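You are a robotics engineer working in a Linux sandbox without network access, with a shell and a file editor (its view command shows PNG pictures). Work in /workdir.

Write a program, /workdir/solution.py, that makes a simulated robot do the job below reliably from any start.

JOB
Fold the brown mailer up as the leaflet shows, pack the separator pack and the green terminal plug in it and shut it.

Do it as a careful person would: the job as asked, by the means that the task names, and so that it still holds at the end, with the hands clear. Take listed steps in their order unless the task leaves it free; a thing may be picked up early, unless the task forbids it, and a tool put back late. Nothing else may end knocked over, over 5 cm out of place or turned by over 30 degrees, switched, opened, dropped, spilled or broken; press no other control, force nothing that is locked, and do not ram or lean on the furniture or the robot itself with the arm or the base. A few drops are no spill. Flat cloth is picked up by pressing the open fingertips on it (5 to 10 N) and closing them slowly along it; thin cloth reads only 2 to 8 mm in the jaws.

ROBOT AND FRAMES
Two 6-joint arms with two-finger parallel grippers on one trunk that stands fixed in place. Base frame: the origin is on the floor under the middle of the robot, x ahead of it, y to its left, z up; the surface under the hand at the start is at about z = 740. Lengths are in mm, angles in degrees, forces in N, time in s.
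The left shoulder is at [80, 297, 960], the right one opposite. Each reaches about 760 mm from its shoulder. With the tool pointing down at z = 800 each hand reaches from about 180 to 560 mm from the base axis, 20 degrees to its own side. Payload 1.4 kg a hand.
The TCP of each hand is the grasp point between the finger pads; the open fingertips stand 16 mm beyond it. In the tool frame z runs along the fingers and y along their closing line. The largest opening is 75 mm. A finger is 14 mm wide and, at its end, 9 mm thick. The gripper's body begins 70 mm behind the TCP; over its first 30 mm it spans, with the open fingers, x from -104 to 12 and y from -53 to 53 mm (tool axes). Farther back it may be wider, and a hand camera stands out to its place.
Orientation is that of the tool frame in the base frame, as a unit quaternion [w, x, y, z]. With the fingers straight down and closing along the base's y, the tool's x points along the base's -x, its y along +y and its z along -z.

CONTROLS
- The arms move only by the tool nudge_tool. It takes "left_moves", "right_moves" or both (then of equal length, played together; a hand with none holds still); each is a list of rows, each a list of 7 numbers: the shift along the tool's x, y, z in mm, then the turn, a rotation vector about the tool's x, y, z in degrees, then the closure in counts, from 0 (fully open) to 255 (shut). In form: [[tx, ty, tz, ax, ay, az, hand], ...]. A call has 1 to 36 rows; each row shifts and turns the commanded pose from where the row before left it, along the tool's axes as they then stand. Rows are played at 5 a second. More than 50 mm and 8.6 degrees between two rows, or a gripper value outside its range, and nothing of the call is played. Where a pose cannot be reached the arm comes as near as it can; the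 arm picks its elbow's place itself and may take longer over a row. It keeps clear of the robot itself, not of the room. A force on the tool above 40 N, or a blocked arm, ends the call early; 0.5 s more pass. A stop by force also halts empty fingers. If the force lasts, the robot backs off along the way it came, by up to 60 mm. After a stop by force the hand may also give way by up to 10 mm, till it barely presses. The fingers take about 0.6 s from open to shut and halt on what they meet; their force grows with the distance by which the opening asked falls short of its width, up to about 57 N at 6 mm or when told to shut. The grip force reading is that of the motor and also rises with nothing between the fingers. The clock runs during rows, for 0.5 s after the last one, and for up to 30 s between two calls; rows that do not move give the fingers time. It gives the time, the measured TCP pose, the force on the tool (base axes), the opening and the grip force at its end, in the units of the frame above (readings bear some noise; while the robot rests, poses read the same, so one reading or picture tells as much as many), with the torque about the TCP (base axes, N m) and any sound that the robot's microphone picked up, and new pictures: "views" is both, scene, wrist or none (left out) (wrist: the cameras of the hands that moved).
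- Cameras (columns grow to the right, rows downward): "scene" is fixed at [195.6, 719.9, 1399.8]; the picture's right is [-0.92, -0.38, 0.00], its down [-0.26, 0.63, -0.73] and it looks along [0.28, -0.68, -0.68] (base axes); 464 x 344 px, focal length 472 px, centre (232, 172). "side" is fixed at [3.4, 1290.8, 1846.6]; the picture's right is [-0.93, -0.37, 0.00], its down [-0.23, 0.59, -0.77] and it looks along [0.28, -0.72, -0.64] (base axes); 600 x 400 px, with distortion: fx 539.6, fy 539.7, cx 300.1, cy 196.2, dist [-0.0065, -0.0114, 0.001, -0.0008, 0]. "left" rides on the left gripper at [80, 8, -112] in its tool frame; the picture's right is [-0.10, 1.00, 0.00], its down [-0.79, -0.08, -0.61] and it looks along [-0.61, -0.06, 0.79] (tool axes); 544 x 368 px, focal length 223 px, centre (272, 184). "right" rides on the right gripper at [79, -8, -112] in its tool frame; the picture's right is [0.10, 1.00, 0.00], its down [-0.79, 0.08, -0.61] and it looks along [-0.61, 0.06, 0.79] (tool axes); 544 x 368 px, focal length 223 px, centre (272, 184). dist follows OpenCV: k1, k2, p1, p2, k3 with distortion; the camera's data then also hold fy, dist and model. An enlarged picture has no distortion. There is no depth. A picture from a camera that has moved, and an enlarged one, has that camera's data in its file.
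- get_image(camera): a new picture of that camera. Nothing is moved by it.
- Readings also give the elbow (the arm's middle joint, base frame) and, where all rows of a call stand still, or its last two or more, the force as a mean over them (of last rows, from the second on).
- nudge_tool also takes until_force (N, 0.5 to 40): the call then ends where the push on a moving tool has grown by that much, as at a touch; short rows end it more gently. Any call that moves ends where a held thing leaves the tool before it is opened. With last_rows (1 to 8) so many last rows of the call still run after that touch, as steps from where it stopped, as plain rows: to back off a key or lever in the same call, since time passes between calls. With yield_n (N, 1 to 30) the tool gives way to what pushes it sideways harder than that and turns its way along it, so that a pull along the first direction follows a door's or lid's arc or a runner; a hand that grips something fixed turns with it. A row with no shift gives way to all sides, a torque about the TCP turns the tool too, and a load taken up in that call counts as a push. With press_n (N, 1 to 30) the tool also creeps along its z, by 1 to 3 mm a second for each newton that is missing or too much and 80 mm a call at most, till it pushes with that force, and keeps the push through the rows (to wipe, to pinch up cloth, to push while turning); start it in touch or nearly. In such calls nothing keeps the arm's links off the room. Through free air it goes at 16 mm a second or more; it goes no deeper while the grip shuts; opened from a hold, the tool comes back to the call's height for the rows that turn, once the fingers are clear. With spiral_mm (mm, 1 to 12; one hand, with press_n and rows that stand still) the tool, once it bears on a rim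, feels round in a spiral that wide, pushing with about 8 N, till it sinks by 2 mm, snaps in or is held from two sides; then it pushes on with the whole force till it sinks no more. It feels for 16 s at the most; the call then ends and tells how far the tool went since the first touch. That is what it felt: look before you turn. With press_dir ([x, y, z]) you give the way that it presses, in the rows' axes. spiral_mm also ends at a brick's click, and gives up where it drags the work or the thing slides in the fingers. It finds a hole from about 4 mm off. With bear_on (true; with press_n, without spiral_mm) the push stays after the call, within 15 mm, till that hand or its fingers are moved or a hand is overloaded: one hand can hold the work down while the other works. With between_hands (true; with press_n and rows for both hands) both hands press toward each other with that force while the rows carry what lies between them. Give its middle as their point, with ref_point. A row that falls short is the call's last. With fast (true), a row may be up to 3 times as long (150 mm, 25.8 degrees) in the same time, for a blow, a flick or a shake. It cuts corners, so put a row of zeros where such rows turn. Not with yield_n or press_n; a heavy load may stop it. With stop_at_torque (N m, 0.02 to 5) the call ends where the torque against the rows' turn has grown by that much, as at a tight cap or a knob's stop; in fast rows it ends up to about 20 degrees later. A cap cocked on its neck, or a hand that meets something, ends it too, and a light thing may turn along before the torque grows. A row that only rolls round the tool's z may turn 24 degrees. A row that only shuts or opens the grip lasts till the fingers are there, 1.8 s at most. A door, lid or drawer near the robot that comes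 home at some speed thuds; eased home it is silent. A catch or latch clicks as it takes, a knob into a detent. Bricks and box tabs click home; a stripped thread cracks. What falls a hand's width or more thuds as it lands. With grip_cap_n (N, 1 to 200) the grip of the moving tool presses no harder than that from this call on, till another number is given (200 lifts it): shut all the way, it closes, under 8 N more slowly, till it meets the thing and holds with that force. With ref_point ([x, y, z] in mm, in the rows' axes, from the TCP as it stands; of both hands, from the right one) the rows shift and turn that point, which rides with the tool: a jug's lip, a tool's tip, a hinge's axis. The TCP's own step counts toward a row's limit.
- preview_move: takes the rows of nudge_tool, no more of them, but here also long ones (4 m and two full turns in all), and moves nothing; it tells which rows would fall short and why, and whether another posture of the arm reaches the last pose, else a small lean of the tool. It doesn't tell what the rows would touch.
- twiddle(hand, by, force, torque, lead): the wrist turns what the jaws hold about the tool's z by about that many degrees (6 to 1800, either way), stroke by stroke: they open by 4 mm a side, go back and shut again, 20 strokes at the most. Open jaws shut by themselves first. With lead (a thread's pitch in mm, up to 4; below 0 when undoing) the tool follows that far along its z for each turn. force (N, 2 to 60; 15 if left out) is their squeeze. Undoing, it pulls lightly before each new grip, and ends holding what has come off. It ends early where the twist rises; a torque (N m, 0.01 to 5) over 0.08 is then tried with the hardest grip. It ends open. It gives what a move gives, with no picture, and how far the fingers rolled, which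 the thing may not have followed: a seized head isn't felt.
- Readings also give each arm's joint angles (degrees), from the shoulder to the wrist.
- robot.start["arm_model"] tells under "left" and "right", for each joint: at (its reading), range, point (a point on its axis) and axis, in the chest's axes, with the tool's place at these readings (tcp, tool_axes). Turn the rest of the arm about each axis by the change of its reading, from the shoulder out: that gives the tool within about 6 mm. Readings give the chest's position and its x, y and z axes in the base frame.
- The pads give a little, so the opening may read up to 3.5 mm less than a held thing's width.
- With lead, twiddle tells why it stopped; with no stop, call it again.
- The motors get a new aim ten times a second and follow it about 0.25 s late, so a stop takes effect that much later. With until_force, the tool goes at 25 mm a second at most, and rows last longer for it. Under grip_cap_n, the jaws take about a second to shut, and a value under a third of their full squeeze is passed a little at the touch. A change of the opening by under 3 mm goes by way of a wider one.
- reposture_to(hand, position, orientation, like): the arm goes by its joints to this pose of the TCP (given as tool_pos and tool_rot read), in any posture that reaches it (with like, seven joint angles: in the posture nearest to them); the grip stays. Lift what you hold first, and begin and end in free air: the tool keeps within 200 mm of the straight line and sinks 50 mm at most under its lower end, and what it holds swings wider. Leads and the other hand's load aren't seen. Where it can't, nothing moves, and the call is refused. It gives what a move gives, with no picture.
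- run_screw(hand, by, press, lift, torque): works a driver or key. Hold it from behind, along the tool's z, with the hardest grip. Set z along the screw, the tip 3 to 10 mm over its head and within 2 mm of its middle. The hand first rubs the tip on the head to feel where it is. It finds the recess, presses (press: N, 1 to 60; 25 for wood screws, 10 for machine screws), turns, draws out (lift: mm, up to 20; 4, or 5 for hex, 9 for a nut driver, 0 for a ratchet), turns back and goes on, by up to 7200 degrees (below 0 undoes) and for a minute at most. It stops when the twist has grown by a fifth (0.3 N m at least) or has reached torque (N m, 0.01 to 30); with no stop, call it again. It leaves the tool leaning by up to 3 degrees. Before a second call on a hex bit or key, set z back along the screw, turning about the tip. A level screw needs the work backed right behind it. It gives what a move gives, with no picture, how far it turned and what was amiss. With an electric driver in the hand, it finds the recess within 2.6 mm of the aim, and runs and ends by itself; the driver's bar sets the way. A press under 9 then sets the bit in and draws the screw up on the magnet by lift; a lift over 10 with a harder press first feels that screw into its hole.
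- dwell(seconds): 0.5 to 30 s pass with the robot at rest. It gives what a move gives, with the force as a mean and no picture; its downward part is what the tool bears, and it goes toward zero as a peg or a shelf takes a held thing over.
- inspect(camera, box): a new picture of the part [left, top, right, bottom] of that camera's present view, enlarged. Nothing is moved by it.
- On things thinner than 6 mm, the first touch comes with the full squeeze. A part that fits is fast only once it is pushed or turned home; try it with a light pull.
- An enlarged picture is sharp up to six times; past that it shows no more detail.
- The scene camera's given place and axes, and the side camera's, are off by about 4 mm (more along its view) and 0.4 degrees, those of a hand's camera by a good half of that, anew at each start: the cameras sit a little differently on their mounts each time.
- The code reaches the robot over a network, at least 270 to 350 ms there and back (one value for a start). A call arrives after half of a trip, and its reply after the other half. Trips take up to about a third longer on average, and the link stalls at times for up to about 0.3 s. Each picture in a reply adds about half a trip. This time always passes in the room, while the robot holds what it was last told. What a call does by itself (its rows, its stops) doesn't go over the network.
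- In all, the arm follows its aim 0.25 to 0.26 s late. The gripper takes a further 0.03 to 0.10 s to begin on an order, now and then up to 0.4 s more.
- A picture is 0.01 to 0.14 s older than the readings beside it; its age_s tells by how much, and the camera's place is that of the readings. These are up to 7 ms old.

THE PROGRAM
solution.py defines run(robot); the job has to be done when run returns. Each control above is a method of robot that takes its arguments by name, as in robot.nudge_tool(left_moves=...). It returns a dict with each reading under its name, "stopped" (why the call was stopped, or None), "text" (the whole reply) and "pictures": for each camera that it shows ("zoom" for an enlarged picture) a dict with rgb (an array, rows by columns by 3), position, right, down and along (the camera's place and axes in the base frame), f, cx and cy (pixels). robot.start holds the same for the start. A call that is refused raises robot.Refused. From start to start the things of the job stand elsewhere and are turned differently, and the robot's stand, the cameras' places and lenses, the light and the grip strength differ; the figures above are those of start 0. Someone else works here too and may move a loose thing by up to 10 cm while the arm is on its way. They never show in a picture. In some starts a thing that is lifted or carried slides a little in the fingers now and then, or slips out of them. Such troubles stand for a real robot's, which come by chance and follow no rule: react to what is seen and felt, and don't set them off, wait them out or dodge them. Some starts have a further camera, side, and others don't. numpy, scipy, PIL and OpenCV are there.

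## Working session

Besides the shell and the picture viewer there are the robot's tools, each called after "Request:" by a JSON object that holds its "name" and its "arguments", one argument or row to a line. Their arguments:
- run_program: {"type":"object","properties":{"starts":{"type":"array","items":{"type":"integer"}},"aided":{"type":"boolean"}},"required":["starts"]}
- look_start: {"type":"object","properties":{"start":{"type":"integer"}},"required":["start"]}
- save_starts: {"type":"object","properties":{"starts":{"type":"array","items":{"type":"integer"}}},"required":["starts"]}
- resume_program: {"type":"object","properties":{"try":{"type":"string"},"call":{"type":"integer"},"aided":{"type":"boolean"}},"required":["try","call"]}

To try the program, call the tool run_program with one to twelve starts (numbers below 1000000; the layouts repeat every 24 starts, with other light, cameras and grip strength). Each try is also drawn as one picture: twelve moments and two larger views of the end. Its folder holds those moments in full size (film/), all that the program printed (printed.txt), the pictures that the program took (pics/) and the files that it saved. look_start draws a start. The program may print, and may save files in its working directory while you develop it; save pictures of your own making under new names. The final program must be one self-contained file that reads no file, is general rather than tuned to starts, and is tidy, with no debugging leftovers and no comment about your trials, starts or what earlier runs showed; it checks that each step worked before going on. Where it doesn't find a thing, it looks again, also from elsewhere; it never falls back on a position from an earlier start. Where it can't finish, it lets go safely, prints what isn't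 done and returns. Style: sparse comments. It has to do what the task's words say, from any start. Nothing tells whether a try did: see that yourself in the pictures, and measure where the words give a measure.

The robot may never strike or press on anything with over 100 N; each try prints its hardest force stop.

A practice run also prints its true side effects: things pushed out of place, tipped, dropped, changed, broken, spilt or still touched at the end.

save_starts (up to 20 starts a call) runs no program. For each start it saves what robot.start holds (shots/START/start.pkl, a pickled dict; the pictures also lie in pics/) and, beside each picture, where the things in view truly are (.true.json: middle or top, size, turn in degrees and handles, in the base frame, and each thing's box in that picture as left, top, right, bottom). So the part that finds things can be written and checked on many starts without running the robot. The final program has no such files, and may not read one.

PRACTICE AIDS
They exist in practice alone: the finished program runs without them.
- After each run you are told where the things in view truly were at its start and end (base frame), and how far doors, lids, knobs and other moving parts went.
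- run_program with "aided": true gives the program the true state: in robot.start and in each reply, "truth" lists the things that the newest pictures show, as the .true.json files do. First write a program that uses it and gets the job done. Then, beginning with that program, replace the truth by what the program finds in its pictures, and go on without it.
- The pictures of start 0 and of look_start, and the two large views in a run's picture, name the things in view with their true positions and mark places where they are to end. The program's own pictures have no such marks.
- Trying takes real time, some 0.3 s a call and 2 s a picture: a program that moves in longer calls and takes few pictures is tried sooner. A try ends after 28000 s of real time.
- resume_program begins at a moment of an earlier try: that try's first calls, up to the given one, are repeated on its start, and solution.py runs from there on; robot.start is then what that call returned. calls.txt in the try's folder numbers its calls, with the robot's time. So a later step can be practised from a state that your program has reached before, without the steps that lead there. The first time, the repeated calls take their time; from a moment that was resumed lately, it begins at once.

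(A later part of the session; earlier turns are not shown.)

```bash
cd /workdir && cat src/c_xitems.py src/d_skills.py src/b_box.py && cat dev.py && ls runs | tail -5 && ls runs/095*
```

```text
# ---------------------------------------------------------------- the things to pack

# An item is known by the colour of its mark: the plug's whole body, the pack's label.
Item = namedtuple("Item", "name length width mark warmth spot")
ITEM_HEIGHT, GRASP_HEIGHT, PACKING_LEAN = 18, 7, 32
ITEMS = (Item("separator pack", 72, 44, (57, 30, 0), (0.8, 9), -21),
         Item("green terminal plug", 61, 24, (61, 24, 18), (-2, 0.25), 29))
ROUND = np.array([(cos(a), sin(a)) for a in range(0, 360, 10)]).T
HAND_CORNERS = np.array([(x, y, -z) for x, w, z in ((90, 15, 140), (95, 15, 120), (12, 53, 86), (-104, 53, 86), (10, 55, 45), (-45, 50, 55))
                         for y in (-w, w)])


def corners(length, width, height=0):
    return np.array([(x * length / 2, y * width / 2, ITEM_HEIGHT - z) for x in (-1, 1) for y in (-1, 1) for z in (0, height)])


def fit_item(view, pixels, item, floor):
    """The item's frame whose mark best fills the outline of these pixels, and the misfit in mm."""
    ray = view.rays(pixels.mean(0)[None])[0]
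    depth = (TABLE + floor + ITEM_HEIGHT - view.camera.origin[2]) / min(ray[2], -1e-3)
    x, y, _ = view.camera.origin + depth * ray
    if not (140 < x < 780 and abs(y) < 620):
        return None, np.inf
    extent, mark, best = (pixels @ ROUND).max(0), corners(*item.mark), (None, np.inf)
    for turn in (0, 60, 120):
        def place(e):
            return WORLD.sub(x + 40 * e[0], y + 40 * e[1], turn + 60 * e[2], floor)

        def residuals(e):
            outline = view.project(place(e).origin + mark @ place(e).R.T) @ ROUND
            return (outline.max(0) + e[3] / 5 - extent) * depth / view.f
        e = refine(residuals, np.zeros(4), 5, 5)[0]
        best = min(best, (place(e), residuals(e).std() + abs(e[3]) / 5 * depth / view.f / 2 + depth / 1000), key=lambda fit: fit[1])
    return best


def find_item(views, item, floor=0, most=3):
    best = None, most
    for view in views:
        mask = (view.green > 0.3) & (view.warm > item.warmth[0]) & (view.warm < item.warmth[1])
        mask = cv2.morphologyEx(mask.astype(np.uint8), cv2.MORPH_CLOSE, np.ones((3, 3)))
        for contour in cv2.findContours(mask, cv2.RETR_EXTERNAL, cv2.CHAIN_APPROX_NONE)[0]:
            if len(contour) > 16:
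                best = min(best, fit_item(view, contour[:, 0].astype(float), item, floor), key=lambda fit: fit[1])
    return best[0]


def plan_grasp(arm, item, place):
    """The hand's axes for an item, and whether they suit packing; far or near items are gripped askew or lengthwise."""
    options = []
    for end, skew, lean in product((0, 180, 90, 270), (0, 10, -10, 20, -20, 30, -30, 37, -37), (PACKING_LEAN, 20, 40, 47, 54, 5, -10)):
        R, lengthwise = place.tool(end + skew, lean), end % 180 > 0
        hand = place(0, 0, GRASP_HEIGHT) + HAND_CORNERS @ R.T
        if lengthwise and (item.length > 65 or abs(skew) > 10) or ((hand[:, 0] < 190) & (hand[:, 2] < 875)).any():
            continue
        margin = min(arm.solve(Aim(place(0, 0, z), R))[2] for z in (GRASP_HEIGHT, 100))
        if margin > 5:
            options.append((2 * abs(skew) + abs(lean - PACKING_LEAN) / 10 + 15 * lengthwise + 0.5 / margin, R))
    if not options:
        raise Trouble(f"the {item.name} is out of reach")
    cost, R = min(options, key=lambda option: option[0])
    return R, cost < 0.2

# ---------------------------------------------------------------- folding moves

def hinge_of(box, hand, name, along=0):
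    """A frame on a flat flap's hinge, its x toward the free edge, and the flap's length."""
    panel = PANELS[name]
    x, y = np.abs(panel.hinge[0]), panel.hinge[1]
    frame = box.side(hand).sub(x, along) if x else box.side(hand).sub(along, y, panel.heading)
    return frame, np.abs(np.subtract(panel.outline, panel.hinge) @ [cos(panel.heading), sin(panel.heading)]).max()


def astride(hinge, length, camera, lean, width=75, rocked=-1.5, z=1, grip=OPEN, press=0, share=0.1):
    """An open hand over a flat flap: the far finger pins the card behind the hinge, the near one is at the edge."""
    tilt = ry(-rocked)
    p = hinge(length + 2.5 - 75, 0, z) + hinge.R @ tilt @ [width / 2, 0, 5.5 * sin(lean)]
    return Aim(p, hinge.tool(camera, lean, first=tilt), grip, -press * UP, (share - 0.5) * width * hinge.R @ tilt[:, 0])


def round_hinge(length, angle, preload=6, depth=12):
    """Where a fingertip pushes a flap to an angle: below its edge at first, then on its outer face."""
    t = np.clip((angle - 80) / 50, 0, 1)
    edge = np.array([length * cos(angle) - preload, 0, max(length * sin(angle) - depth, 6)])
    face = np.array([(length - depth - 1) * cos(angle) + 4 * sin(angle), 0, (length - depth - 1) * sin(angle) + 4])
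    return edge * (1 - t) + face * t


def sweep(hinge, length, start, end, preload=6):
    return [Aim(hinge(*round_hinge(length, a, preload))) for a in between(start, end)]


def edgewise(flap, x, y, heading, camera, out=0):
    """A hand that pinches a flap, its tips at a point of the flat outline; it comes from a heading, its camera to one side."""
    along, across = (flap.R @ [cos(a), sin(a), 0] for a in (heading, heading + 90 * camera))
    return Aim(flap(x, y, 0) + out * along, np.array([across, np.cross(-along, across), -along]).T)


def on_back_ear(box, hand, wall, slant, spot, out=0, ear=90):
    """The tips lie at a spot up the wall and out from it; with no slant the hand stands square to the wall."""
    flap = unfold(box.side(hand), {"back wall": wall, "right back ear": ear})["right back ear"]
    return edgewise(flap, 83.4 + spot[1], HALF_DEPTH + spot[0], slant, -1, out)


def on_front_wall(box, wall, out=0, spot=(-51, 24)):
    return edgewise(unfold(box, {"front wall": wall})["front wall"], spot[0], -HALF_DEPTH - spot[1], 270, -1, out)


def on_lid(box, hand, angles, out=0, panel="lid", spot=(40, 203)):
    return edgewise(unfold(box.side(hand), angles)[panel], *spot, 45, -1, out)


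def posed(angles, lid, tuck=0):
    """The angles with the lid at a tilt from upright, whatever the back wall's."""
    return {**angles, "lid": lid + 90 - angles["back wall"], "tuck flap": tuck}


def on_tuck(box, angles, off=0):
    """The shut fingers' tip on the tuck's outer face."""
    flap, lean = unfold(box, angles)["tuck flap"], 42
    slant = angles["back wall"] + angles["lid"] + angles["tuck flap"] - 180 - lean
    return Aim(flap(0, 218 + 33, -off - CARD / 2 - 5.5 * abs(sin(slant))), box.tool(270, lean), SHUT)


def tipped(box, angle):
    """The mailer rocked back on its back wall's hinge."""
    pivot, Q = np.array([0, HALF_DEPTH, 0]), rx(-angle)
    return Frame(box(*(pivot - Q @ pivot)), box.R @ Q)


def blend(a, b, t):
    return a.sub(*a.local(b.origin)[:2] * t, azimuth(b.R[:, 0] @ a.R) * t)

# ---------------------------------------------------------------- the mailer

# In the mailer's frame x runs to its right and y toward the lid.
CARD = 1.5
HALF_WIDTH, HALF_DEPTH = 85.6, 53.4
Panel = namedtuple("Panel", "parent hinge heading outline")


def both_halves(half):
    return half + [(-x, y) for x, y in half[::-1]]


def make_panels():
    ear = [(83.4, 55.3), (129, 55.3), (132.7, 59), (132.7, 96), (108, 109.7), (83.4, 111.3)]
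    tuck = [(73.5, 218), (73.5, 249), (71.5, 258.5), (66.5, 266), (59, 270.5), (51, 272)]
    panels = {
        "base": Panel(None, (0, 0), 0, both_halves([(85.6, -53.4), (85.6, 53.4)])),
        "front wall": Panel("base", (0, -53.4), 270, both_halves([(4, -102.7), (9, -106.7), (11, -113), (83.4, -113), (83.4, -53.4)])),
        "back wall": Panel("base", (0, 53.4), 90, both_halves([(83.4, 53.4), (83.4, 113.5)])),
        "lid": Panel("back wall", (0, 113.5), 90, both_halves([(77.8, 113.5), (77.8, 218)])),
        "tuck flap": Panel("lid", (0, 218), 90, both_halves(tuck)),
    }
    for hand, s in SIDE.items():
        for name, parent, x, outline in (
                ("front ear", "front wall", 83.4, [(x, -y) for x, y in ear[::-1]]),
                ("back ear", "back wall", 83.4, ear),
                ("outer wall", "base", 85.6, [(85.6, -54), (145.9, -54), (145.9, 54), (85.6, 54)]),
                ("wall top", hand + " outer wall", 145.9, [(145.9, -51.3), (150.6, -51.3), (150.6, 51.3), (145.9, 51.3)]),
                ("inner wall", hand + " wall top", 150.6, [(150.6, -51.3), (208.8, -48.8), (208.8, 48.8), (150.6, 51.3)]),
                ("lid wing", "lid", 77.8, [(77.8, 115), (84, 115), (95, 120), (103, 126), (112, 135), (121, 146), (129.4, 159),
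                                           (129.4, 194.5), (77.8, 212.5)])):
            panels[f"{hand} {name}"] = Panel(parent, (s * x, 0), 90 - 90 * s, [(s * x, y) for x, y in outline[::s]])
    return panels


PANELS = make_panels()


def unfold(frame, angles):
    """For each panel, the frame that takes its flat outline to where it stands."""
    frames = {None: frame.sub(0, 0, z=CARD / 2)}
    for name, panel in PANELS.items():
        parent, pivot = frames[panel.parent], np.array([*panel.hinge, 0])
        Q = rot(np.array([sin(panel.heading), -cos(panel.heading), 0]) * angles.get(name, 0))
        frames[name] = Frame(parent(*(pivot - Q @ pivot)), parent.R @ Q)
    return frames
import sys,pickle,glob,numpy as np
np.set_printoptions(precision=1,suppress=True,linewidth=220)
G={}
for f in sorted(glob.glob('/workdir/src/*.py')): exec(compile(open(f).read(),f,'exec'),globals())
def truth(r): return {t['name'].replace('brown mailer ',''):t for t in r.get('truth',[])}
def short(n): return ''.join(w[0] for w in n.split())
def angles(r):
    T=truth(r); m=T.get('brown mailer',{})
    return str((m.get('centre'),m.get('yaw'),m.get('tilt'))).replace('.0','')+' '+' '.join(f"{short(n)}={t['now']:.0f}" for n,t in sorted(T.items()) if 'now' in t and abs(t['now'])>1.5 and not(n.split()[-1] in('ear','wall','top') and n!='back wall' and n!='front wall' and abs(t['now']-90)<3.5))
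def tframe(r): m=truth(r)['brown mailer']; return Frame([*m['centre'][:2],740],rz(m['yaw']))
def oldcal(A):
    for h in HANDS:
        x=pickle.load(open(f'/workdir/cal22_{h}.pkl','rb')); e=np.array([x[:6],x[12:18],x[24:30]]); e[0,0]-=e[2,0]*np.radians(20); A[h].recalibrate(e,x[6:12])
def sync(A,h,up=0):
    p,R=A[h].measured; p=p+[0,0,up]; q=Rotation.from_matrix(R).as_quat()
    A.take(A.robot.reposture_to(hand=h,position=list(map(float,p-R@TIP)),orientation=list(map(float,np.roll(q,1))),like=list(A.reply[h+'_joint angles'])))
    A[h].resync(); A[h].command=(p,R)
def show(A,h,F,tag=''):
    p,R=A[h].pose(); a=A[h].aim
    print(tag,h[0],'p',F.local(p),'e',(p-a.p)@F.R,'dR',unrot(R@a.R.T)@F.R,'F',A[h].force@F.R,'w',A[h].width,angles(A.reply))
def proj(pic,P):
    d=np.asarray(P,float)-pic['position']; z=d@pic['along']
    return np.stack([d@pic['right']/z*pic['f']+pic['cx'],d@pic['down']/z*pic['f']+pic['cy']],-1)
def zoom(A,P,r,cam='scene',tag='',start=22):
    pic=pickle.load(open(f'/workdir/shots/{start}/start.pkl','rb'))['pictures'][cam]
    c=proj(pic,P); k=r*pic['f']/((np.array(P)-pic['position'])@pic['along']); H,W=pic['rgb'].shape[:2]
    kx=k*W/H; x=np.clip(c[0],kx,W-kx); y=np.clip(c[1],k,H-k)
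    r=A.robot.inspect(camera=cam,box=[int(max(0,x-kx)),int(max(0,y-k)),int(min(W,x+kx)),int(min(H,y+k))])
    print('  Z',tag,angles(r)); return r
class Counting:
    def __init__(s,r): s._r=r; s.n=0; s.t=0; s.last={}; s.seen={}; s.start=r.start; s.Refused=r.Refused
    def __getattr__(s,k):
        f=getattr(s._r,k)
        def g(**a): s.n+=1; return f(**a)
        return g
def heights(r): return ' '.join(f"{short(n)}:{t['handles'][0][2]-741:.0f}" for n,t in sorted(truth(r).items()) if 'handles' in t)
def begin(robot,ups=(0,0)):
    robot=Counting(robot); A=Arms(robot); oldcal(A)
    for h,u in zip(HANDS,ups): sync(A,h,u)
    return robot,A
def see(A,cam='scene'):
    r=A.robot.get_image(camera=cam); return r
class Map:
    def __init__(s,B,r): s.T=tframe(r); s.B=B
    def __call__(s,r):
        F=tframe(r); return Frame(s.B(*s.T.local(F.origin)),s.B.R@s.T.R.T@F.R)
import os,time
class Logging(Counting):
    def __getattr__(s,k):
        f=getattr(s._r,k)
        def g(**a):
            s.n+=1; r=f(**a)
            if 'truth' in r:
                s.last=r
                for t in r['truth']:
                    if 'centre' in t and t['name'] in ('brown mailer','separator pack','green terminal plug'):
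                        c=np.array([*t['centre'],t['yaw']]); o=s.seen.get(t['name'])
                        if t['name']!='brown mailer' and (o is None or np.abs(c-o).max()>2): print('   ITEM',s.n,t['name'][:5],c,t.get('tilt'))
                        s.seen[t['name']]=c
            if r.get('stopped'): print('   STOP',s.n,r['stopped'][:120])
            if 'time_s' in r: s.t=r['time_s']
            for l in r.get('text','').splitlines():
                if any(w in l.lower() for w in ('sound','heard','click','thud')): print('   SOUND',s.n,l[:100])
            return r
        return g
def est(J): return ' '.join(f"{short(n)}={a:.0f}" for n,a in sorted(J.angles.items()) if abs(a)>1.5)
class Dev(Job):
    M=None; saved=0
    def views(s,*hands):
        V=[]; s.raw=[]; s.T={}
        for h in hands:
            r=s.robot.get_image(camera=h); V.append(View(r['pictures'][h],s.arms[h])); s.T.update(truth(r))
            s.raw.append((r['pictures'][h],V[-1].camera.origin,V[-1].camera.R))
        return V
    def look(s,*hands,**k):
        before=(s.box.origin,s.box.R,dict(s.angles)); out=Job.look(s,*hands,**k); r={'truth':list(s.T.values())}; e=''
        if s.M and 'brown mailer' in s.T: F=s.M(r); e=f"err{F.local(s.box.origin)[:2]} {wrap(azimuth(s.box.R[:,0])-azimuth(F.R[:,0])):.1f}"
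        s.saved+=1; pickle.dump((s.raw,before,k,(s.box.origin,s.box.R,dict(s.angles)),s.T),open(f'look{s.saved:03d}.pkl','wb'))
        print(f'L{s.saved}',''.join(h[0] for h in hands),out and f'{out[0]} {out[1]:.2f}',e,'|',' '.join(f"{short(n)}={s.angles.get(n,0):.0f}" for n in [*k.get('scan',()),*k.get('free',())]),'|',angles(r)); return out
    def find_flat(s,*hands):
        b=s.box; out=Job.find_flat(s,*hands); r={'truth':list(s.T.values())}; e=''
        if s.M and 'brown mailer' in s.T: F=s.M(r); e=f"err{F.local(s.box.origin)[:2]} {wrap(azimuth(s.box.R[:,0])-azimuth(F.R[:,0])):.1f}"
        print('F',e,'pred',s.box.local(b.origin)[:2],f'{azimuth(b.R[:,0]@s.box.R):.0f}','at',s.box.origin[:2],f'{azimuth(s.box.R[:,0]):.0f}'); return out
    cam=None
    def note(s,*a):
        if s.cam: s.robot.get_image(camera=s.cam)
        print('  ',*a,angles(s.robot.last),'w',*[round(s.arms[h].width,1) for h in HANDS],*([f"e{h[0]}{(s.arms[h].pose()[0]-s.arms[h].aim.p)@s.box.R} F{s.arms[h].force@s.box.R}" for h in HANDS if s.arms[h].aim.p[2]<TABLE+100 or s.arms[h].aim.grip>100] if s.cam else []))
    def mark(s,name):
        st={k:v for k,v in s.__dict__.items() if k not in('robot','arms','raw','T') and (not callable(v) or isinstance(v,(Frame,Map)))}
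        pickle.dump((plain(st),plain({h:s.arms[h].__dict__ for h in HANDS}),s.robot.n),open(f'mark_{name}.pkl','wb')); print('MARK',name,'call',s.robot.n,'t',getattr(s.robot,'t',0))
    def restore(s,run,name):
        st,arms,n=pickle.load(open(f'/workdir/runs/{run}/mark_{name}.pkl','rb')); s.__dict__.update(unplain(st)); s.robot.n=n
        for h in HANDS:
            s.arms[h].__dict__.update(unplain(arms[h]))
            if h+'_tool_pos' in s.robot.start: s.arms[h].read(s.robot.start)
def plain(x):
    if isinstance(x,Frame): return ('F!',x.origin,x.R)
    if isinstance(x,Aim): return ('A!',tuple(x))
    if isinstance(x,Map): return ('M!',plain(x.T),plain(x.B))
    if isinstance(x,dict): return {('I!',k.name) if isinstance(k,Item) else k:plain(v) for k,v in x.items()}
    return x
def unplain(x):
    if isinstance(x,dict): return {next(i for i in ITEMS if i.name==k[1]) if isinstance(k,tuple) else k:unplain(v) for k,v in x.items()}
    if isinstance(x,tuple) and len(x) and isinstance(x[0],str):
        if x[0]=='F!': return Frame(*x[1:])
        if x[0]=='A!': return Aim(*x[1])
        if x[0]=='M!': m=Map.__new__(Map); m.T,m.B=unplain(x[1]),unplain(x[2]); return m
    return x
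def devjob(robot):
    J=Dev(Logging(robot)); J.robot.last=robot.start; return J

def guard(J,*stages):
    import traceback,contextlib
    end='END'
    with open('log.txt','w',buffering=1) as fh, contextlib.redirect_stdout(fh):
        try:
            for f in stages: f(J)
        except (Trouble,J.robot.Refused) as e:
            end=f"TROUBLE {str(e)[:200]} {[f'{f.name}:{f.lineno}' for f in traceback.extract_tb(e.__traceback__)[1:] if f.name not in('play','move','go','g')]}"
        except Exception as e:
            end=f"BUG {repr(e)[:300]} {[f'{f.name}:{f.lineno}' for f in traceback.extract_tb(e.__traceback__)[1:]]}"
        print(end,'call',J.robot.n,'t',J.robot.t,angles(J.robot.last))
    print(end[:60])
exec(open('/workdir/steps.py').read())
def retruth(J):
    "after a resume: take the state from the truth"
    r=J.robot.get_image(camera='scene'); T=truth(r)
    for h in HANDS: T.update(truth(J.robot.get_image(camera=h)))
    r={'truth':list(T.values())}; J.box=J.M(r); J.angles.update({n:t['now'] for n,t in T.items() if 'now' in t}); print('START',angles(r))
095_start14
095_start3
095_start4
095_start6
095_start8
runs/095_start0:
calls.txt
film
film.png
log.txt
look001.pkl
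look002.pkl
look003.pkl
look004.pkl
look005.pkl
look006.pkl
look007.pkl
look008.pkl
look009.pkl
look010.pkl
look011.pkl
look012.pkl
look013.pkl
look014.pkl
look015.pkl
look016.pkl
look017.pkl
look018.pkl
look019.pkl
look020.pkl
look021.pkl
look022.pkl
look023.pkl
look024.pkl
look025.pkl
look026.pkl
look027.pkl
look028.pkl
look029.pkl
look030.pkl
mark_back.pkl
mark_box.pkl
mark_clear.pkl
mark_ears.pkl
mark_pack.pkl
mark_pried.pkl
mark_slid.pkl
mark_survey.pkl
pics
printed.txt
solution.py

runs/095_start1:
calls.txt
film
film.png
log.txt
look001.pkl
look002.pkl
look003.pkl
look004.pkl
look005.pkl
look006.pkl
look007.pkl
look008.pkl
look009.pkl
look010.pkl
look011.pkl
look012.pkl
look013.pkl
look014.pkl
look015.pkl
look016.pkl
look017.pkl
look018.pkl
look019.pkl
look020.pkl
look021.pkl
look022.pkl
look023.pkl
look024.pkl
look025.pkl
look026.pkl
look027.pkl
look028.pkl
look029.pkl
look030.pkl
look031.pkl
mark_back.pkl
mark_box.pkl
mark_clear.pkl
mark_ears.pkl
mark_pack.pkl
mark_pried.pkl
mark_slid.pkl
mark_survey.pkl
pics
printed.txt
solution.py

runs/095_start10:
film
film.png
pics
printed.txt
solution.py

runs/095_start12:
calls.txt
film
film.png
log.txt
look001.pkl
look002.pkl
look003.pkl
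look004.pkl
look005.pkl
look006.pkl
look007.pkl
look008.pkl
look009.pkl
look010.pkl
look011.pkl
look012.pkl
look013.pkl
look014.pkl
look015.pkl
look016.pkl
look017.pkl
look018.pkl
look019.pkl
look020.pkl
look021.pkl
look022.pkl
look023.pkl
look024.pkl
look025.pkl
look026.pkl
look027.pkl
look028.pkl
look029.pkl
mark_back.pkl
mark_box.pkl
mark_clear.pkl
mark_ears.pkl
mark_pried.pkl
mark_slid.pkl
mark_survey.pkl
pics
printed.txt
solution.py

runs/095_start13:
calls.txt
film
film.png
log.txt
look001.pkl
look002.pkl
look003.pkl
look004.pkl
look005.pkl
look006.pkl
look007.pkl
look008.pkl
look009.pkl
look010.pkl
look011.pkl
look012.pkl
look013.pkl
look014.pkl
look015.pkl
look016.pkl
look017.pkl
look018.pkl
look019.pkl
look020.pkl
look021.pkl
look022.pkl
look023.pkl
look024.pkl
look025.pkl
look026.pkl
look027.pkl
look028.pkl
look029.pkl
mark_back.pkl
mark_box.pkl
mark_clear.pkl
mark_ears.pkl
mark_pried.pkl
mark_slid.pkl
mark_survey.pkl
pics
printed.txt
solution.py

runs/095_start14:
calls.txt
film
film.png
log.txt
look001.pkl
look002.pkl
look003.pkl
look004.pkl
look005.pkl
look006.pkl
look007.pkl
look008.pkl
look009.pkl
look010.pkl
look011.pkl
look012.pkl
look013.pkl
look014.pkl
look015.pkl
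look016.pkl
look017.pkl
look018.pkl
look019.pkl
look020.pkl
look021.pkl
look022.pkl
look023.pkl
look024.pkl
look025.pkl
look026.pkl
look027.pkl
look028.pkl
look029.pkl
look030.pkl
look031.pkl
look032.pkl
look033.pkl
look034.pkl
look035.pkl
look036.pkl
look037.pkl
look038.pkl
look039.pkl
look040.pkl
look041.pkl
look042.pkl
look043.pkl
look044.pkl
look045.pkl
look046.pkl
look047.pkl
look048.pkl
mark_back.pkl
mark_box.pkl
mark_clear.pkl
mark_ears.pkl
mark_pack.pkl
mark_pried.pkl
mark_shut.pkl
mark_slid.pkl
mark_survey.pkl
mark_tuck.pkl
mark_wings.pkl
pics
printed.txt
solution.py

runs/095_start3:
calls.txt
film
film.png
log.txt
look001.pkl
look002.pkl
look003.pkl
look004.pkl
look005.pkl
look006.pkl
look007.pkl
look008.pkl
look009.pkl
look010.pkl
look011.pkl
look012.pkl
look013.pkl
look014.pkl
look015.pkl
look016.pkl
look017.pkl
look018.pkl
look019.pkl
look020.pkl
look021.pkl
look022.pkl
look023.pkl
look024.pkl
look025.pkl
look026.pkl
look027.pkl
look028.pkl
look029.pkl
mark_back.pkl
mark_box.pkl
mark_clear.pkl
mark_ears.pkl
mark_pried.pkl
mark_slid.pkl
mark_survey.pkl
pics
printed.txt
solution.py

runs/095_start4:
calls.txt
film
film.png
log.txt
look001.pkl
look002.pkl
look003.pkl
look004.pkl
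look005.pkl
look006.pkl
look007.pkl
look008.pkl
look009.pkl
look010.pkl
look011.pkl
look012.pkl
look013.pkl
look014.pkl
look015.pkl
look016.pkl
look017.pkl
look018.pkl
look019.pkl
look020.pkl
look021.pkl
look022.pkl
look023.pkl
look024.pkl
look025.pkl
look026.pkl
look027.pkl
look028.pkl
look029.pkl
look030.pkl
look031.pkl
look032.pkl
look033.pkl
look034.pkl
look035.pkl
look036.pkl
look037.pkl
look038.pkl
look039.pkl
look040.pkl
look041.pkl
look042.pkl
look043.pkl
look044.pkl
look045.pkl
mark_back.pkl
mark_box.pkl
mark_clear.pkl
mark_ears.pkl
mark_pack.pkl
mark_pried.pkl
mark_shut.pkl
mark_slid.pkl
mark_survey.pkl
mark_tuck.pkl
mark_wings.pkl
pics
printed.txt
solution.py

runs/095_start6:
calls.txt
film
film.png
log.txt
look001.pkl
look002.pkl
look003.pkl
look004.pkl
look005.pkl
look006.pkl
look007.pkl
look008.pkl
look009.pkl
look010.pkl
look011.pkl
look012.pkl
look013.pkl
look014.pkl
look015.pkl
look016.pkl
look017.pkl
look018.pkl
look019.pkl
look020.pkl
look021.pkl
look022.pkl
look023.pkl
look024.pkl
look025.pkl
look026.pkl
look027.pkl
look028.pkl
look029.pkl
look030.pkl
look031.pkl
look032.pkl
look033.pkl
look034.pkl
look035.pkl
look036.pkl
look037.pkl
look038.pkl
look039.pkl
look040.pkl
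look041.pkl
look042.pkl
look043.pkl
look044.pkl
look045.pkl
look046.pkl
look047.pkl
look048.pkl
mark_back.pkl
mark_box.pkl
mark_clear.pkl
mark_ears.pkl
mark_pack.pkl
mark_pried.pkl
mark_shut.pkl
mark_slid.pkl
mark_survey.pkl
mark_tuck.pkl
mark_wings.pkl
pics
printed.txt
solution.py

runs/095_start8:
calls.txt
film
film.png
log.txt
look001.pkl
look002.pkl
look003.pkl
look004.pkl
look005.pkl
look006.pkl
look007.pkl
look008.pkl
look009.pkl
look010.pkl
look011.pkl
look012.pkl
look013.pkl
look014.pkl
look015.pkl
look016.pkl
look017.pkl
look018.pkl
look019.pkl
look020.pkl
look021.pkl
look022.pkl
look023.pkl
look024.pkl
look025.pkl
look026.pkl
look027.pkl
look028.pkl
look029.pkl
look030.pkl
look031.pkl
look032.pkl
look033.pkl
mark_back.pkl
mark_box.pkl
mark_clear.pkl
mark_ears.pkl
mark_pack.pkl
mark_pried.pkl
mark_slid.pkl
mark_survey.pkl
pics
printed.txt
solution.py
```

```bash
cd /workdir && cat src/a_base.py
```

```text
"""Folds a roll-end mailer, packs two things in it and shuts it."""
import re
from collections import namedtuple
from contextlib import suppress
from itertools import product

import cv2
import numpy as np
from scipy.ndimage import map_coordinates
from scipy.spatial.distance import cdist
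from scipy.spatial.transform import Rotation

TABLE = 740.0
HANDS = ("left", "right")
SIDE = {"left": -1, "right": 1}
OTHER = {"left": "right", "right": "left"}
OPEN, SHUT = 0, 255
UP = np.array([0.0, 0.0, 1.0])
DOWN = np.diag([-1.0, 1.0, -1.0])


class Trouble(Exception):
    pass


class Stopped(Trouble):
    pass


def sin(a):
    return np.sin(np.radians(a))


def cos(a):
    return np.cos(np.radians(a))


def wrap(a):
    return (a + 180) % 360 - 180


def azimuth(d):
    return np.degrees(np.arctan2(d[1], d[0]))


def rot(vector):
    return cv2.Rodrigues(np.radians(np.array(vector, float)))[0]


def unrot(R):
    return np.degrees(cv2.Rodrigues(np.array(R, float))[0][:, 0])


def rx(a):
    return rot([a, 0, 0])


def ry(a):
    return rot([0, a, 0])


def rz(a):
    return rot([0, 0, a])


def between(start, end, step=9):
    return np.linspace(start, end, int(abs(end - start) / step) + 2)


def gap(width):
    return float(np.clip(255 * (1 - width / 75), 0, 255))


class Frame:
    """An origin and axes in the base frame; mirrored axes turn a right hand's moves into a left hand's."""

    def __init__(self, origin, R):
        self.origin, self.R = np.array(origin, float), R

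    def __call__(self, x, y, z):
        return self.origin + self.R @ [x, y, z]

    def local(self, p):
        return (p - self.origin) @ self.R

    def sub(self, x, y, turn=0, z=0):
        return Frame(self(x, y, z), self.R @ rz(turn))

    def side(self, hand):
        return Frame(self.origin, self.R @ np.diag([SIDE[hand], 1.0, 1.0]))

    def tool(self, camera, lean=0, toward=None, first=np.eye(3)):
        """Fingers down, the camera at an azimuth, the hand leaning toward an azimuth (the camera's if none)."""
        toward = camera if toward is None else toward
        R = self.R @ first @ rz(toward) @ ry(lean) @ rz(camera - toward + 180) @ DOWN
        return R * [1, np.sign(np.linalg.det(R)), 1]


WORLD = Frame([0, 0, TABLE], np.eye(3))

# ---------------------------------------------------------------- arms

JOINT_SIGN = {"left": np.array([-1.0, 1, 1, 1, 1, 1]), "right": np.array([1.0, 1, 1, 1, -1, -1])}
JOINT_ZERO = np.array([0.0, 0, 90, 90, 90, 0])
JOINT_LOW = np.array([-148.0, -88, 2, -88, 2, -118])
JOINT_HIGH = np.array([173.0, 118, 175, 88, 178, 118])
JOINT_AXIS = np.array([[0.0, 0, 1], [0, 1, 0], [0, 1, 0], [0, 1, 0], [1, 0, 0], [0, 0, 1]])
JOINT_POINT = np.array([[0.0, 0, 0], [20, 0, 960], [20, 0, 1224], [265, 0, 1284], [265, 0, 1210], [265, 0, 1210]])
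JOINT_STIFFNESS = np.array([80.0, 80, 80, 10, 10, 10])
JOINT_FRICTION = np.array([0.32, 1.1, 0.55, 0.6, 0.7, 0.47])
JOINT_MIDDLE = np.array([20.0, 30, 100, 35, 90, 0])
TIP_AT_ZERO = np.array([221.0, 0, 1027.7])
FOOT = {"left": np.array([60.0, 300, 0]), "right": np.array([60.0, -300, 0])}
TIP = np.array([0.0, 0, 16])
NEAR_ENOUGH = 1.5


def forward(hand, q):
    """The fingertips' pose, and each joint's point and axis."""
    R, t, points, axes = np.eye(3), FOOT[hand], [], []
    for axis, point, sign, a in zip(JOINT_AXIS, JOINT_POINT, JOINT_SIGN[hand], q - JOINT_ZERO):
        points.append(R @ point + t)
        axes.append(R @ axis * sign)
        Q = rot(axis * a * sign)
        t = t + R @ (point - Q @ point)
        R = R @ Q
    return R @ TIP_AT_ZERO + t, R @ DOWN, np.array(points), np.array(axes)


def inverse(hand, p, R):
    """The joint angles for a pose of the fingertips, and their least margin in degrees."""
    G = R @ DOWN
    wrist = p - FOOT[hand] + G @ (JOINT_POINT[4] - TIP_AT_ZERO)
    a1 = azimuth(wrist)
    M = rz(-a1) @ G
    pitch, a5, a6 = np.degrees([np.arctan2(M[0, 2], M[2, 2]), -np.arcsin(np.clip(M[1, 2], -1, 1)),
                                np.arctan2(M[1, 0], M[1, 1])])
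    r = np.hypot(*wrist[:2]) + 74 * sin(pitch) - 20
    z = wrist[2] + 74 * cos(pitch) - 960
    upper, fore = 264, np.hypot(245, 60)
    c = (r * r + z * z - upper ** 2 - fore ** 2) / (2 * upper * fore)
    bend = np.degrees(np.arccos(np.clip(c, -1, 1)))
    a2 = azimuth([z, r]) - azimuth([upper + fore * cos(bend), fore * sin(bend)])
    a3 = bend - azimuth([60, 245])
    q = np.array([a1, a2, a3, pitch - a2 - a3, a5, a6]) * JOINT_SIGN[hand] + JOINT_ZERO
    return q, min((q - JOINT_LOW).min(), (JOINT_HIGH - q).min(), bend - 12 - 100 * max(c - 1, 0))


def torques(points, axes, at, force):
    return np.einsum("ij,ij->i", axes, np.cross(at - points, force)) / 1000


def weight_torques(hand, q):
    p, R, points, axes = forward(hand, q)
    links = [((points[1] + points[2]) / 2, 1.3, 2), ((points[2] + points[3]) / 2, 1.0, 3),
             ((points[3] + points[4]) / 2, 0.45, 4), (points[4] + R @ [0, 0, 20], 0.4, 5),
             (p + R @ [-35, 0, -111], 0.7, 6)]
    return sum(torques(points, axes, c, -9.81 * m * UP) * (np.arange(6) < n) for c, m, n in links)


def error_terms(hand, q):
    """What a joint's reading is off by is a sum of these: an offset, a flex and a gain."""
    return np.array([np.ones(6), weight_torques(hand, q), np.radians(q - JOINT_MIDDLE)])


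Aim = namedtuple("Aim", "p R grip force at", defaults=(None, None, None, (0, 0, 0), (0, 0, 0)))


class Arm:
    """Turns true fingertip poses into commands that allow for the joints' errors, friction and softness."""

    def __init__(self, name, reading):
        self.name, self.drift = name, np.zeros(6)
        self.errors, self.camera_error = np.zeros((3, 6)), np.zeros(6)
        self.read(reading)
        self.aim = Aim(grip=gap(self.width))
        self.resync()

    def read(self, reading):
        w, x, y, z = reading[self.name + "_tool_rot"]
        R = Rotation.from_quat([x, y, z, w]).as_matrix()
        self.measured = np.array(reading[self.name + "_tool_pos"]) + R @ TIP, R
        self.q = inverse(self.name, *self.measured)[0]
        self.width = reading[self.name + "_grip_width"]
        self.force = np.array(reading[self.name + "_force"])

    def resync(self):
        self.command, self.q_aim = self.measured, self.q
        self.aim = Aim(*self.pose(), self.aim.grip)

    def commanded(self):
        return inverse(self.name, *self.command)[0]

    def error(self, q):
        return (self.errors * error_terms(self.name, q)).sum(0)

    def pose(self):
        return forward(self.name, self.q + self.error(self.q))[:2]

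    def recalibrate(self, errors, camera_error):
        self.errors, self.camera_error = errors, camera_error
        p, R = forward(self.name, self.q_aim + self.error(self.q_aim))[:2]
        self.aim = self.aim._replace(p=p, R=R)

    def solve(self, aim):
        true, margin = inverse(self.name, aim.p, aim.R)
        q = true - self.error(true - self.error(true))
        return true, q, min(margin, (q - JOINT_LOW).min() - 2, (JOINT_HIGH - q).min() - 2)

    def ease(self, aim):
        """Solves for an aim, pitching the hand a little about its tips if a joint would be at its limit."""
        axis = rz(azimuth(aim.p - FOOT[self.name]))[:, 1]
        for pitch in (0, 2, -2, 4, -4, 6, -6, 8, -8):
            true, q, margin = self.solve(aim._replace(R=rot(pitch * axis) @ aim.R))
            if margin >= 0:
                return true, q
        raise Trouble(f"the {self.name} hand cannot reach {aim.p.round()}")

    def steps(self, aims, step, turn, swing):
        last, out = self.aim, []
        for aim in aims:
            aim = Aim(*(old if new is None else new for old, new in zip(last, aim)))
            w, push = unrot(last.R.T @ aim.R), np.subtract(aim.force, last.force)
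            n = max(np.linalg.norm(aim.p - last.p) / step, np.linalg.norm(w) / turn, np.linalg.norm(push) / 4, 1)
            if swing:
                start, end = (inverse(self.name, a.p, a.R)[0] for a in (last, aim))
                n = max(n, np.abs(end - start).max() / turn)
            n = int(np.ceil(n - 1e-6))
            for t in np.arange(1, n + 1) / n:
                p, R = last.p + (aim.p - last.p) * t, last.R @ rot(w * t)
                if swing and t < 1:
                    p, R = forward(self.name, start + (end - start) * t)[:2]
                out.append(Aim(p, R, aim.grip, last.force + push * t, aim.at))
            last = aim
        return out

    def commands(self, steps):
        q_last, drift, out = self.q_aim, self.drift, []
        for aim in steps:
            true, q = self.ease(aim)
            drift, q_last = np.clip(drift + (q - q_last) / 0.25, -1, 1), q
            free = max(0, 1 - np.linalg.norm(aim.force) / 6)
            give = np.degrees(torques(*forward(self.name, true)[2:], aim.p + aim.at, aim.force) / JOINT_STIFFNESS)
            out.append(np.clip(q + free * drift * JOINT_FRICTION + give, JOINT_LOW + 1.5, JOINT_HIGH - 1.5))
        return out, q_last, drift

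    def rows(self, joints, grips):
        (p, R), out = self.command, []
        for q, grip in zip(joints, grips):
            P, Q = forward(self.name, q)[:2]
            shift = R.T @ (P - Q @ TIP - p + R @ TIP)
            out.append([*map(float, shift), *map(float, unrot(R.T @ Q)), int(round(grip))])
            p, R = P, Q
        return out, (p, R)


class Arms:
    def __init__(self, robot):
        self.robot, self.reply, self.heard, self.adrift = robot, robot.start, "", set()
        self.arm = {h: Arm(h, robot.start) for h in HANDS}

    def __getitem__(self, hand):
        return self.arm[hand]

    def take(self, reply):
        self.reply = reply
        self.heard += " ".join(line for line in reply["text"].lower().splitlines() if "sound" in line or "heard" in line)
        for arm in self.arm.values():
            arm.read(reply)

    def halve(self, joints, grips):
        """Halves any step that is too long for one row; gives the number of rows."""
        for _ in range(4):
            rows = np.array([self[h].rows(joints[h], grips[h])[0] for h in joints])
            sizes = np.linalg.norm(rows[..., :6] / [48, 48, 48, 8.2, 8.2, 8.2], axis=2).max(0)
            if sizes.max() <= 1:
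                break
            for i, h in product(np.flatnonzero(sizes > 1)[::-1], joints):
                before = joints[h][i - 1] if i else self[h].commanded()
                joints[h].insert(i, (before + joints[h][i]) / 2)
                grips[h].insert(i, grips[h][i])
        return len(next(iter(joints.values())))

    def dodge(self, joints, short):
        """Leans the hands away from each other, about their tips, round the rows that would fall short."""
        for h, path in joints.items():
            other = forward(OTHER[h], self[OTHER[h]].q)[2][4]
            for k, q in enumerate(path):
                p, R, points, _ = forward(h, q)
                lean = 6 * max(0, 1 - min(abs(k + 1 - row) for row in short) / 4)
                R = rot(lean * rz(azimuth(points[4] - other))[:, 1]) @ R
                q, margin = inverse(h, p, R)
                if margin > 1.5 and R[2, 2] < -cos(62):
                    path[k] = q

    def skirt(self, joints, grips, short):
        """Leaves out the rows that would fall short, if they all lie near allowed ones; tells whether they do."""
        paths = {h: np.array([self[h].commanded(), *joints[h]]) for h in joints}
        count = max(map(len, paths.values()))
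        kept = [k for k in range(count) if k not in short]
        for h, path in paths.items():
            poses = np.c_[path, [forward(h, q)[0] for q in path]]
            if cdist(poses, poses[kept]).min(1).max() > 22:
                return False
        padding = count - 1 - kept[-1]
        for h, path in paths.items():
            joints[h] = [path[k] for k in kept[1:] + kept[-1:] * padding]
            grips[h] = [grips[h][k - 1] for k in kept[1:]] + grips[h][-1:] * padding
        return True

    def play(self, joints, grips, checks=6, slippery=False, **options):
        """Plays joint commands; a slippery move goes on when what lay between the fingers leaves them."""
        count = self.halve(joints, grips)
        parts = {h: self[h].rows(joints[h][:36], grips[h][:36]) for h in joints}
        moves = {h + "_moves": part[0] for h, part in parts.items()}
        preview = self.robot.preview_move(**moves)["text"] if checks else ""
        short = {int(n) for rows in re.findall(r"fall short: row (\d+(?:, \d+)*)", preview) for n in rows.split(",")}
        if short:
            if checks == 1 or not self.skirt(joints, grips, short):
                if checks == 1 or "other arm" not in preview:
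                    self.hold_still(joints)
                    raise Trouble(preview)
                self.dodge(joints, short)
            return self.play(joints, grips, checks - 1, slippery, **options)
        self.take(self.robot.nudge_tool(**moves, **options))
        stopped = self.reply["stopped"] or ""
        for h, part in parts.items():
            self[h].command = part[1]
            self[h].aim = self[h].aim._replace(grip=part[0][-1][6])
            if f"{h} hand out of reach" in self.reply["text"]:
                self[h].command = self[h].measured
                self.adrift.add(h)
        done, near = 36, "near the other arm" in stopped
        if near or slippery and "left the tool" in stopped:
            done, checks = int(re.search(r"row (\d+)", stopped)[1]) - (not near), 0
            for h, arm in self.arm.items():
                joints.setdefault(h, [arm.commanded()] * count)
                grips.setdefault(h, [arm.aim.grip] * count)
                arm.command = arm.measured
            self.adrift = set(HANDS)
        elif stopped:
            for arm in self.arm.values():
                arm.resync()
            self.adrift = set(HANDS)
            raise Stopped(stopped)
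        if done < count:
            self.play({h: joints[h][done:] for h in joints}, {h: grips[h][done:] for h in joints}, checks and 6, slippery)

    def reaches(self, hand, aim):
        """Whether the joints and the robot's own body allow a pose."""
        arm = self[hand]
        if arm.solve(aim)[2] < 3:
            return False
        rows = arm.rows(arm.commands([aim])[0], [arm.aim.grip])[0]
        return "fall short" not in self.robot.preview_move(**{hand + "_moves": rows})["text"]

    def anchor(self, hand):
        """Rows are relative and a stop leaves their origin in doubt; this sets it anew, in free air."""
        p, R = self[hand].command
        pose = {"position": (p - R @ TIP).tolist(), "orientation": np.roll(Rotation.from_matrix(R).as_quat(), 1).tolist()}
        with suppress(self.robot.Refused):
            self.take(self.robot.reposture_to(hand=hand, like=list(self.reply[hand + "_joint angles"]), **pose))
            self.adrift.discard(hand)

    def hold_still(self, hands):
        for h in hands:
            command = self[h].command
            self[h].resync()
            self[h].command = command

    def move(self, paths, step=25, turn=6, wait=0, swing=False, **options):
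        steps = {h: self[h].steps(aims, step, turn, swing) for h, aims in paths.items()}
        count = max(map(len, steps.values())) + wait
        steps = {h: s + s[-1:] * (count - len(s)) for h, s in steps.items()}
        plans = {h: self[h].commands(s) for h, s in steps.items()}
        self.play({h: plan[0] for h, plan in plans.items()}, {h: [a.grip for a in s] for h, s in steps.items()}, **options)
        for h, plan in plans.items():
            self[h].aim, self[h].q_aim, self[h].drift = steps[h][-1], *plan[1:]
            if swing and h in self.adrift:
                self.anchor(h)

    def go(self, hand, *aims, **options):
        self.move({hand: aims}, **options)

    def settle(self, *hands, tries=3):
        """Nudges joints that friction has left short of their aim."""
        for _ in range(tries):
            joints = {}
            for arm in map(self.arm.get, hands):
                if np.linalg.norm(arm.pose()[0] - arm.aim.p) > NEAR_ENOUGH:
                    lead, short = arm.commanded() - arm.q, arm.q_aim - arm.q
                    off, way = np.abs(short) > 0.17, np.sign(short)
                    extra = np.clip(way * lead - np.abs(short) + 0.2, JOINT_FRICTION, 2 * JOINT_FRICTION)
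                    joints[arm.name] = [np.where(off, arm.q_aim + way * extra, arm.q + lead / 2)]
                    arm.drift = np.where(off, way, arm.drift)
            if not joints:
                break
            self.play(joints, {h: [self[h].aim.grip] for h in joints}, checks=0)

    def insist(self, hand, most=9):
        """Pushes harder, up to a force, where a load holds the hand off its aim."""
        arm = self[hand]
        for _ in range(3):
            short = arm.aim.p - arm.pose()[0]
            if np.linalg.norm(short) < NEAR_ENOUGH:
                break
            points, axes = forward(hand, arm.q)[2:]
            J = np.cross(axes, arm.aim.p - points)
            force = arm.aim.force + np.linalg.solve(J.T / JOINT_STIFFNESS @ J / 1000, short)
            self.go(hand, Aim(force=force * min(1, most / np.linalg.norm(force))), wait=1, checks=0)

    def dwell(self, seconds):
        self.take(self.robot.dwell(seconds=seconds))
```

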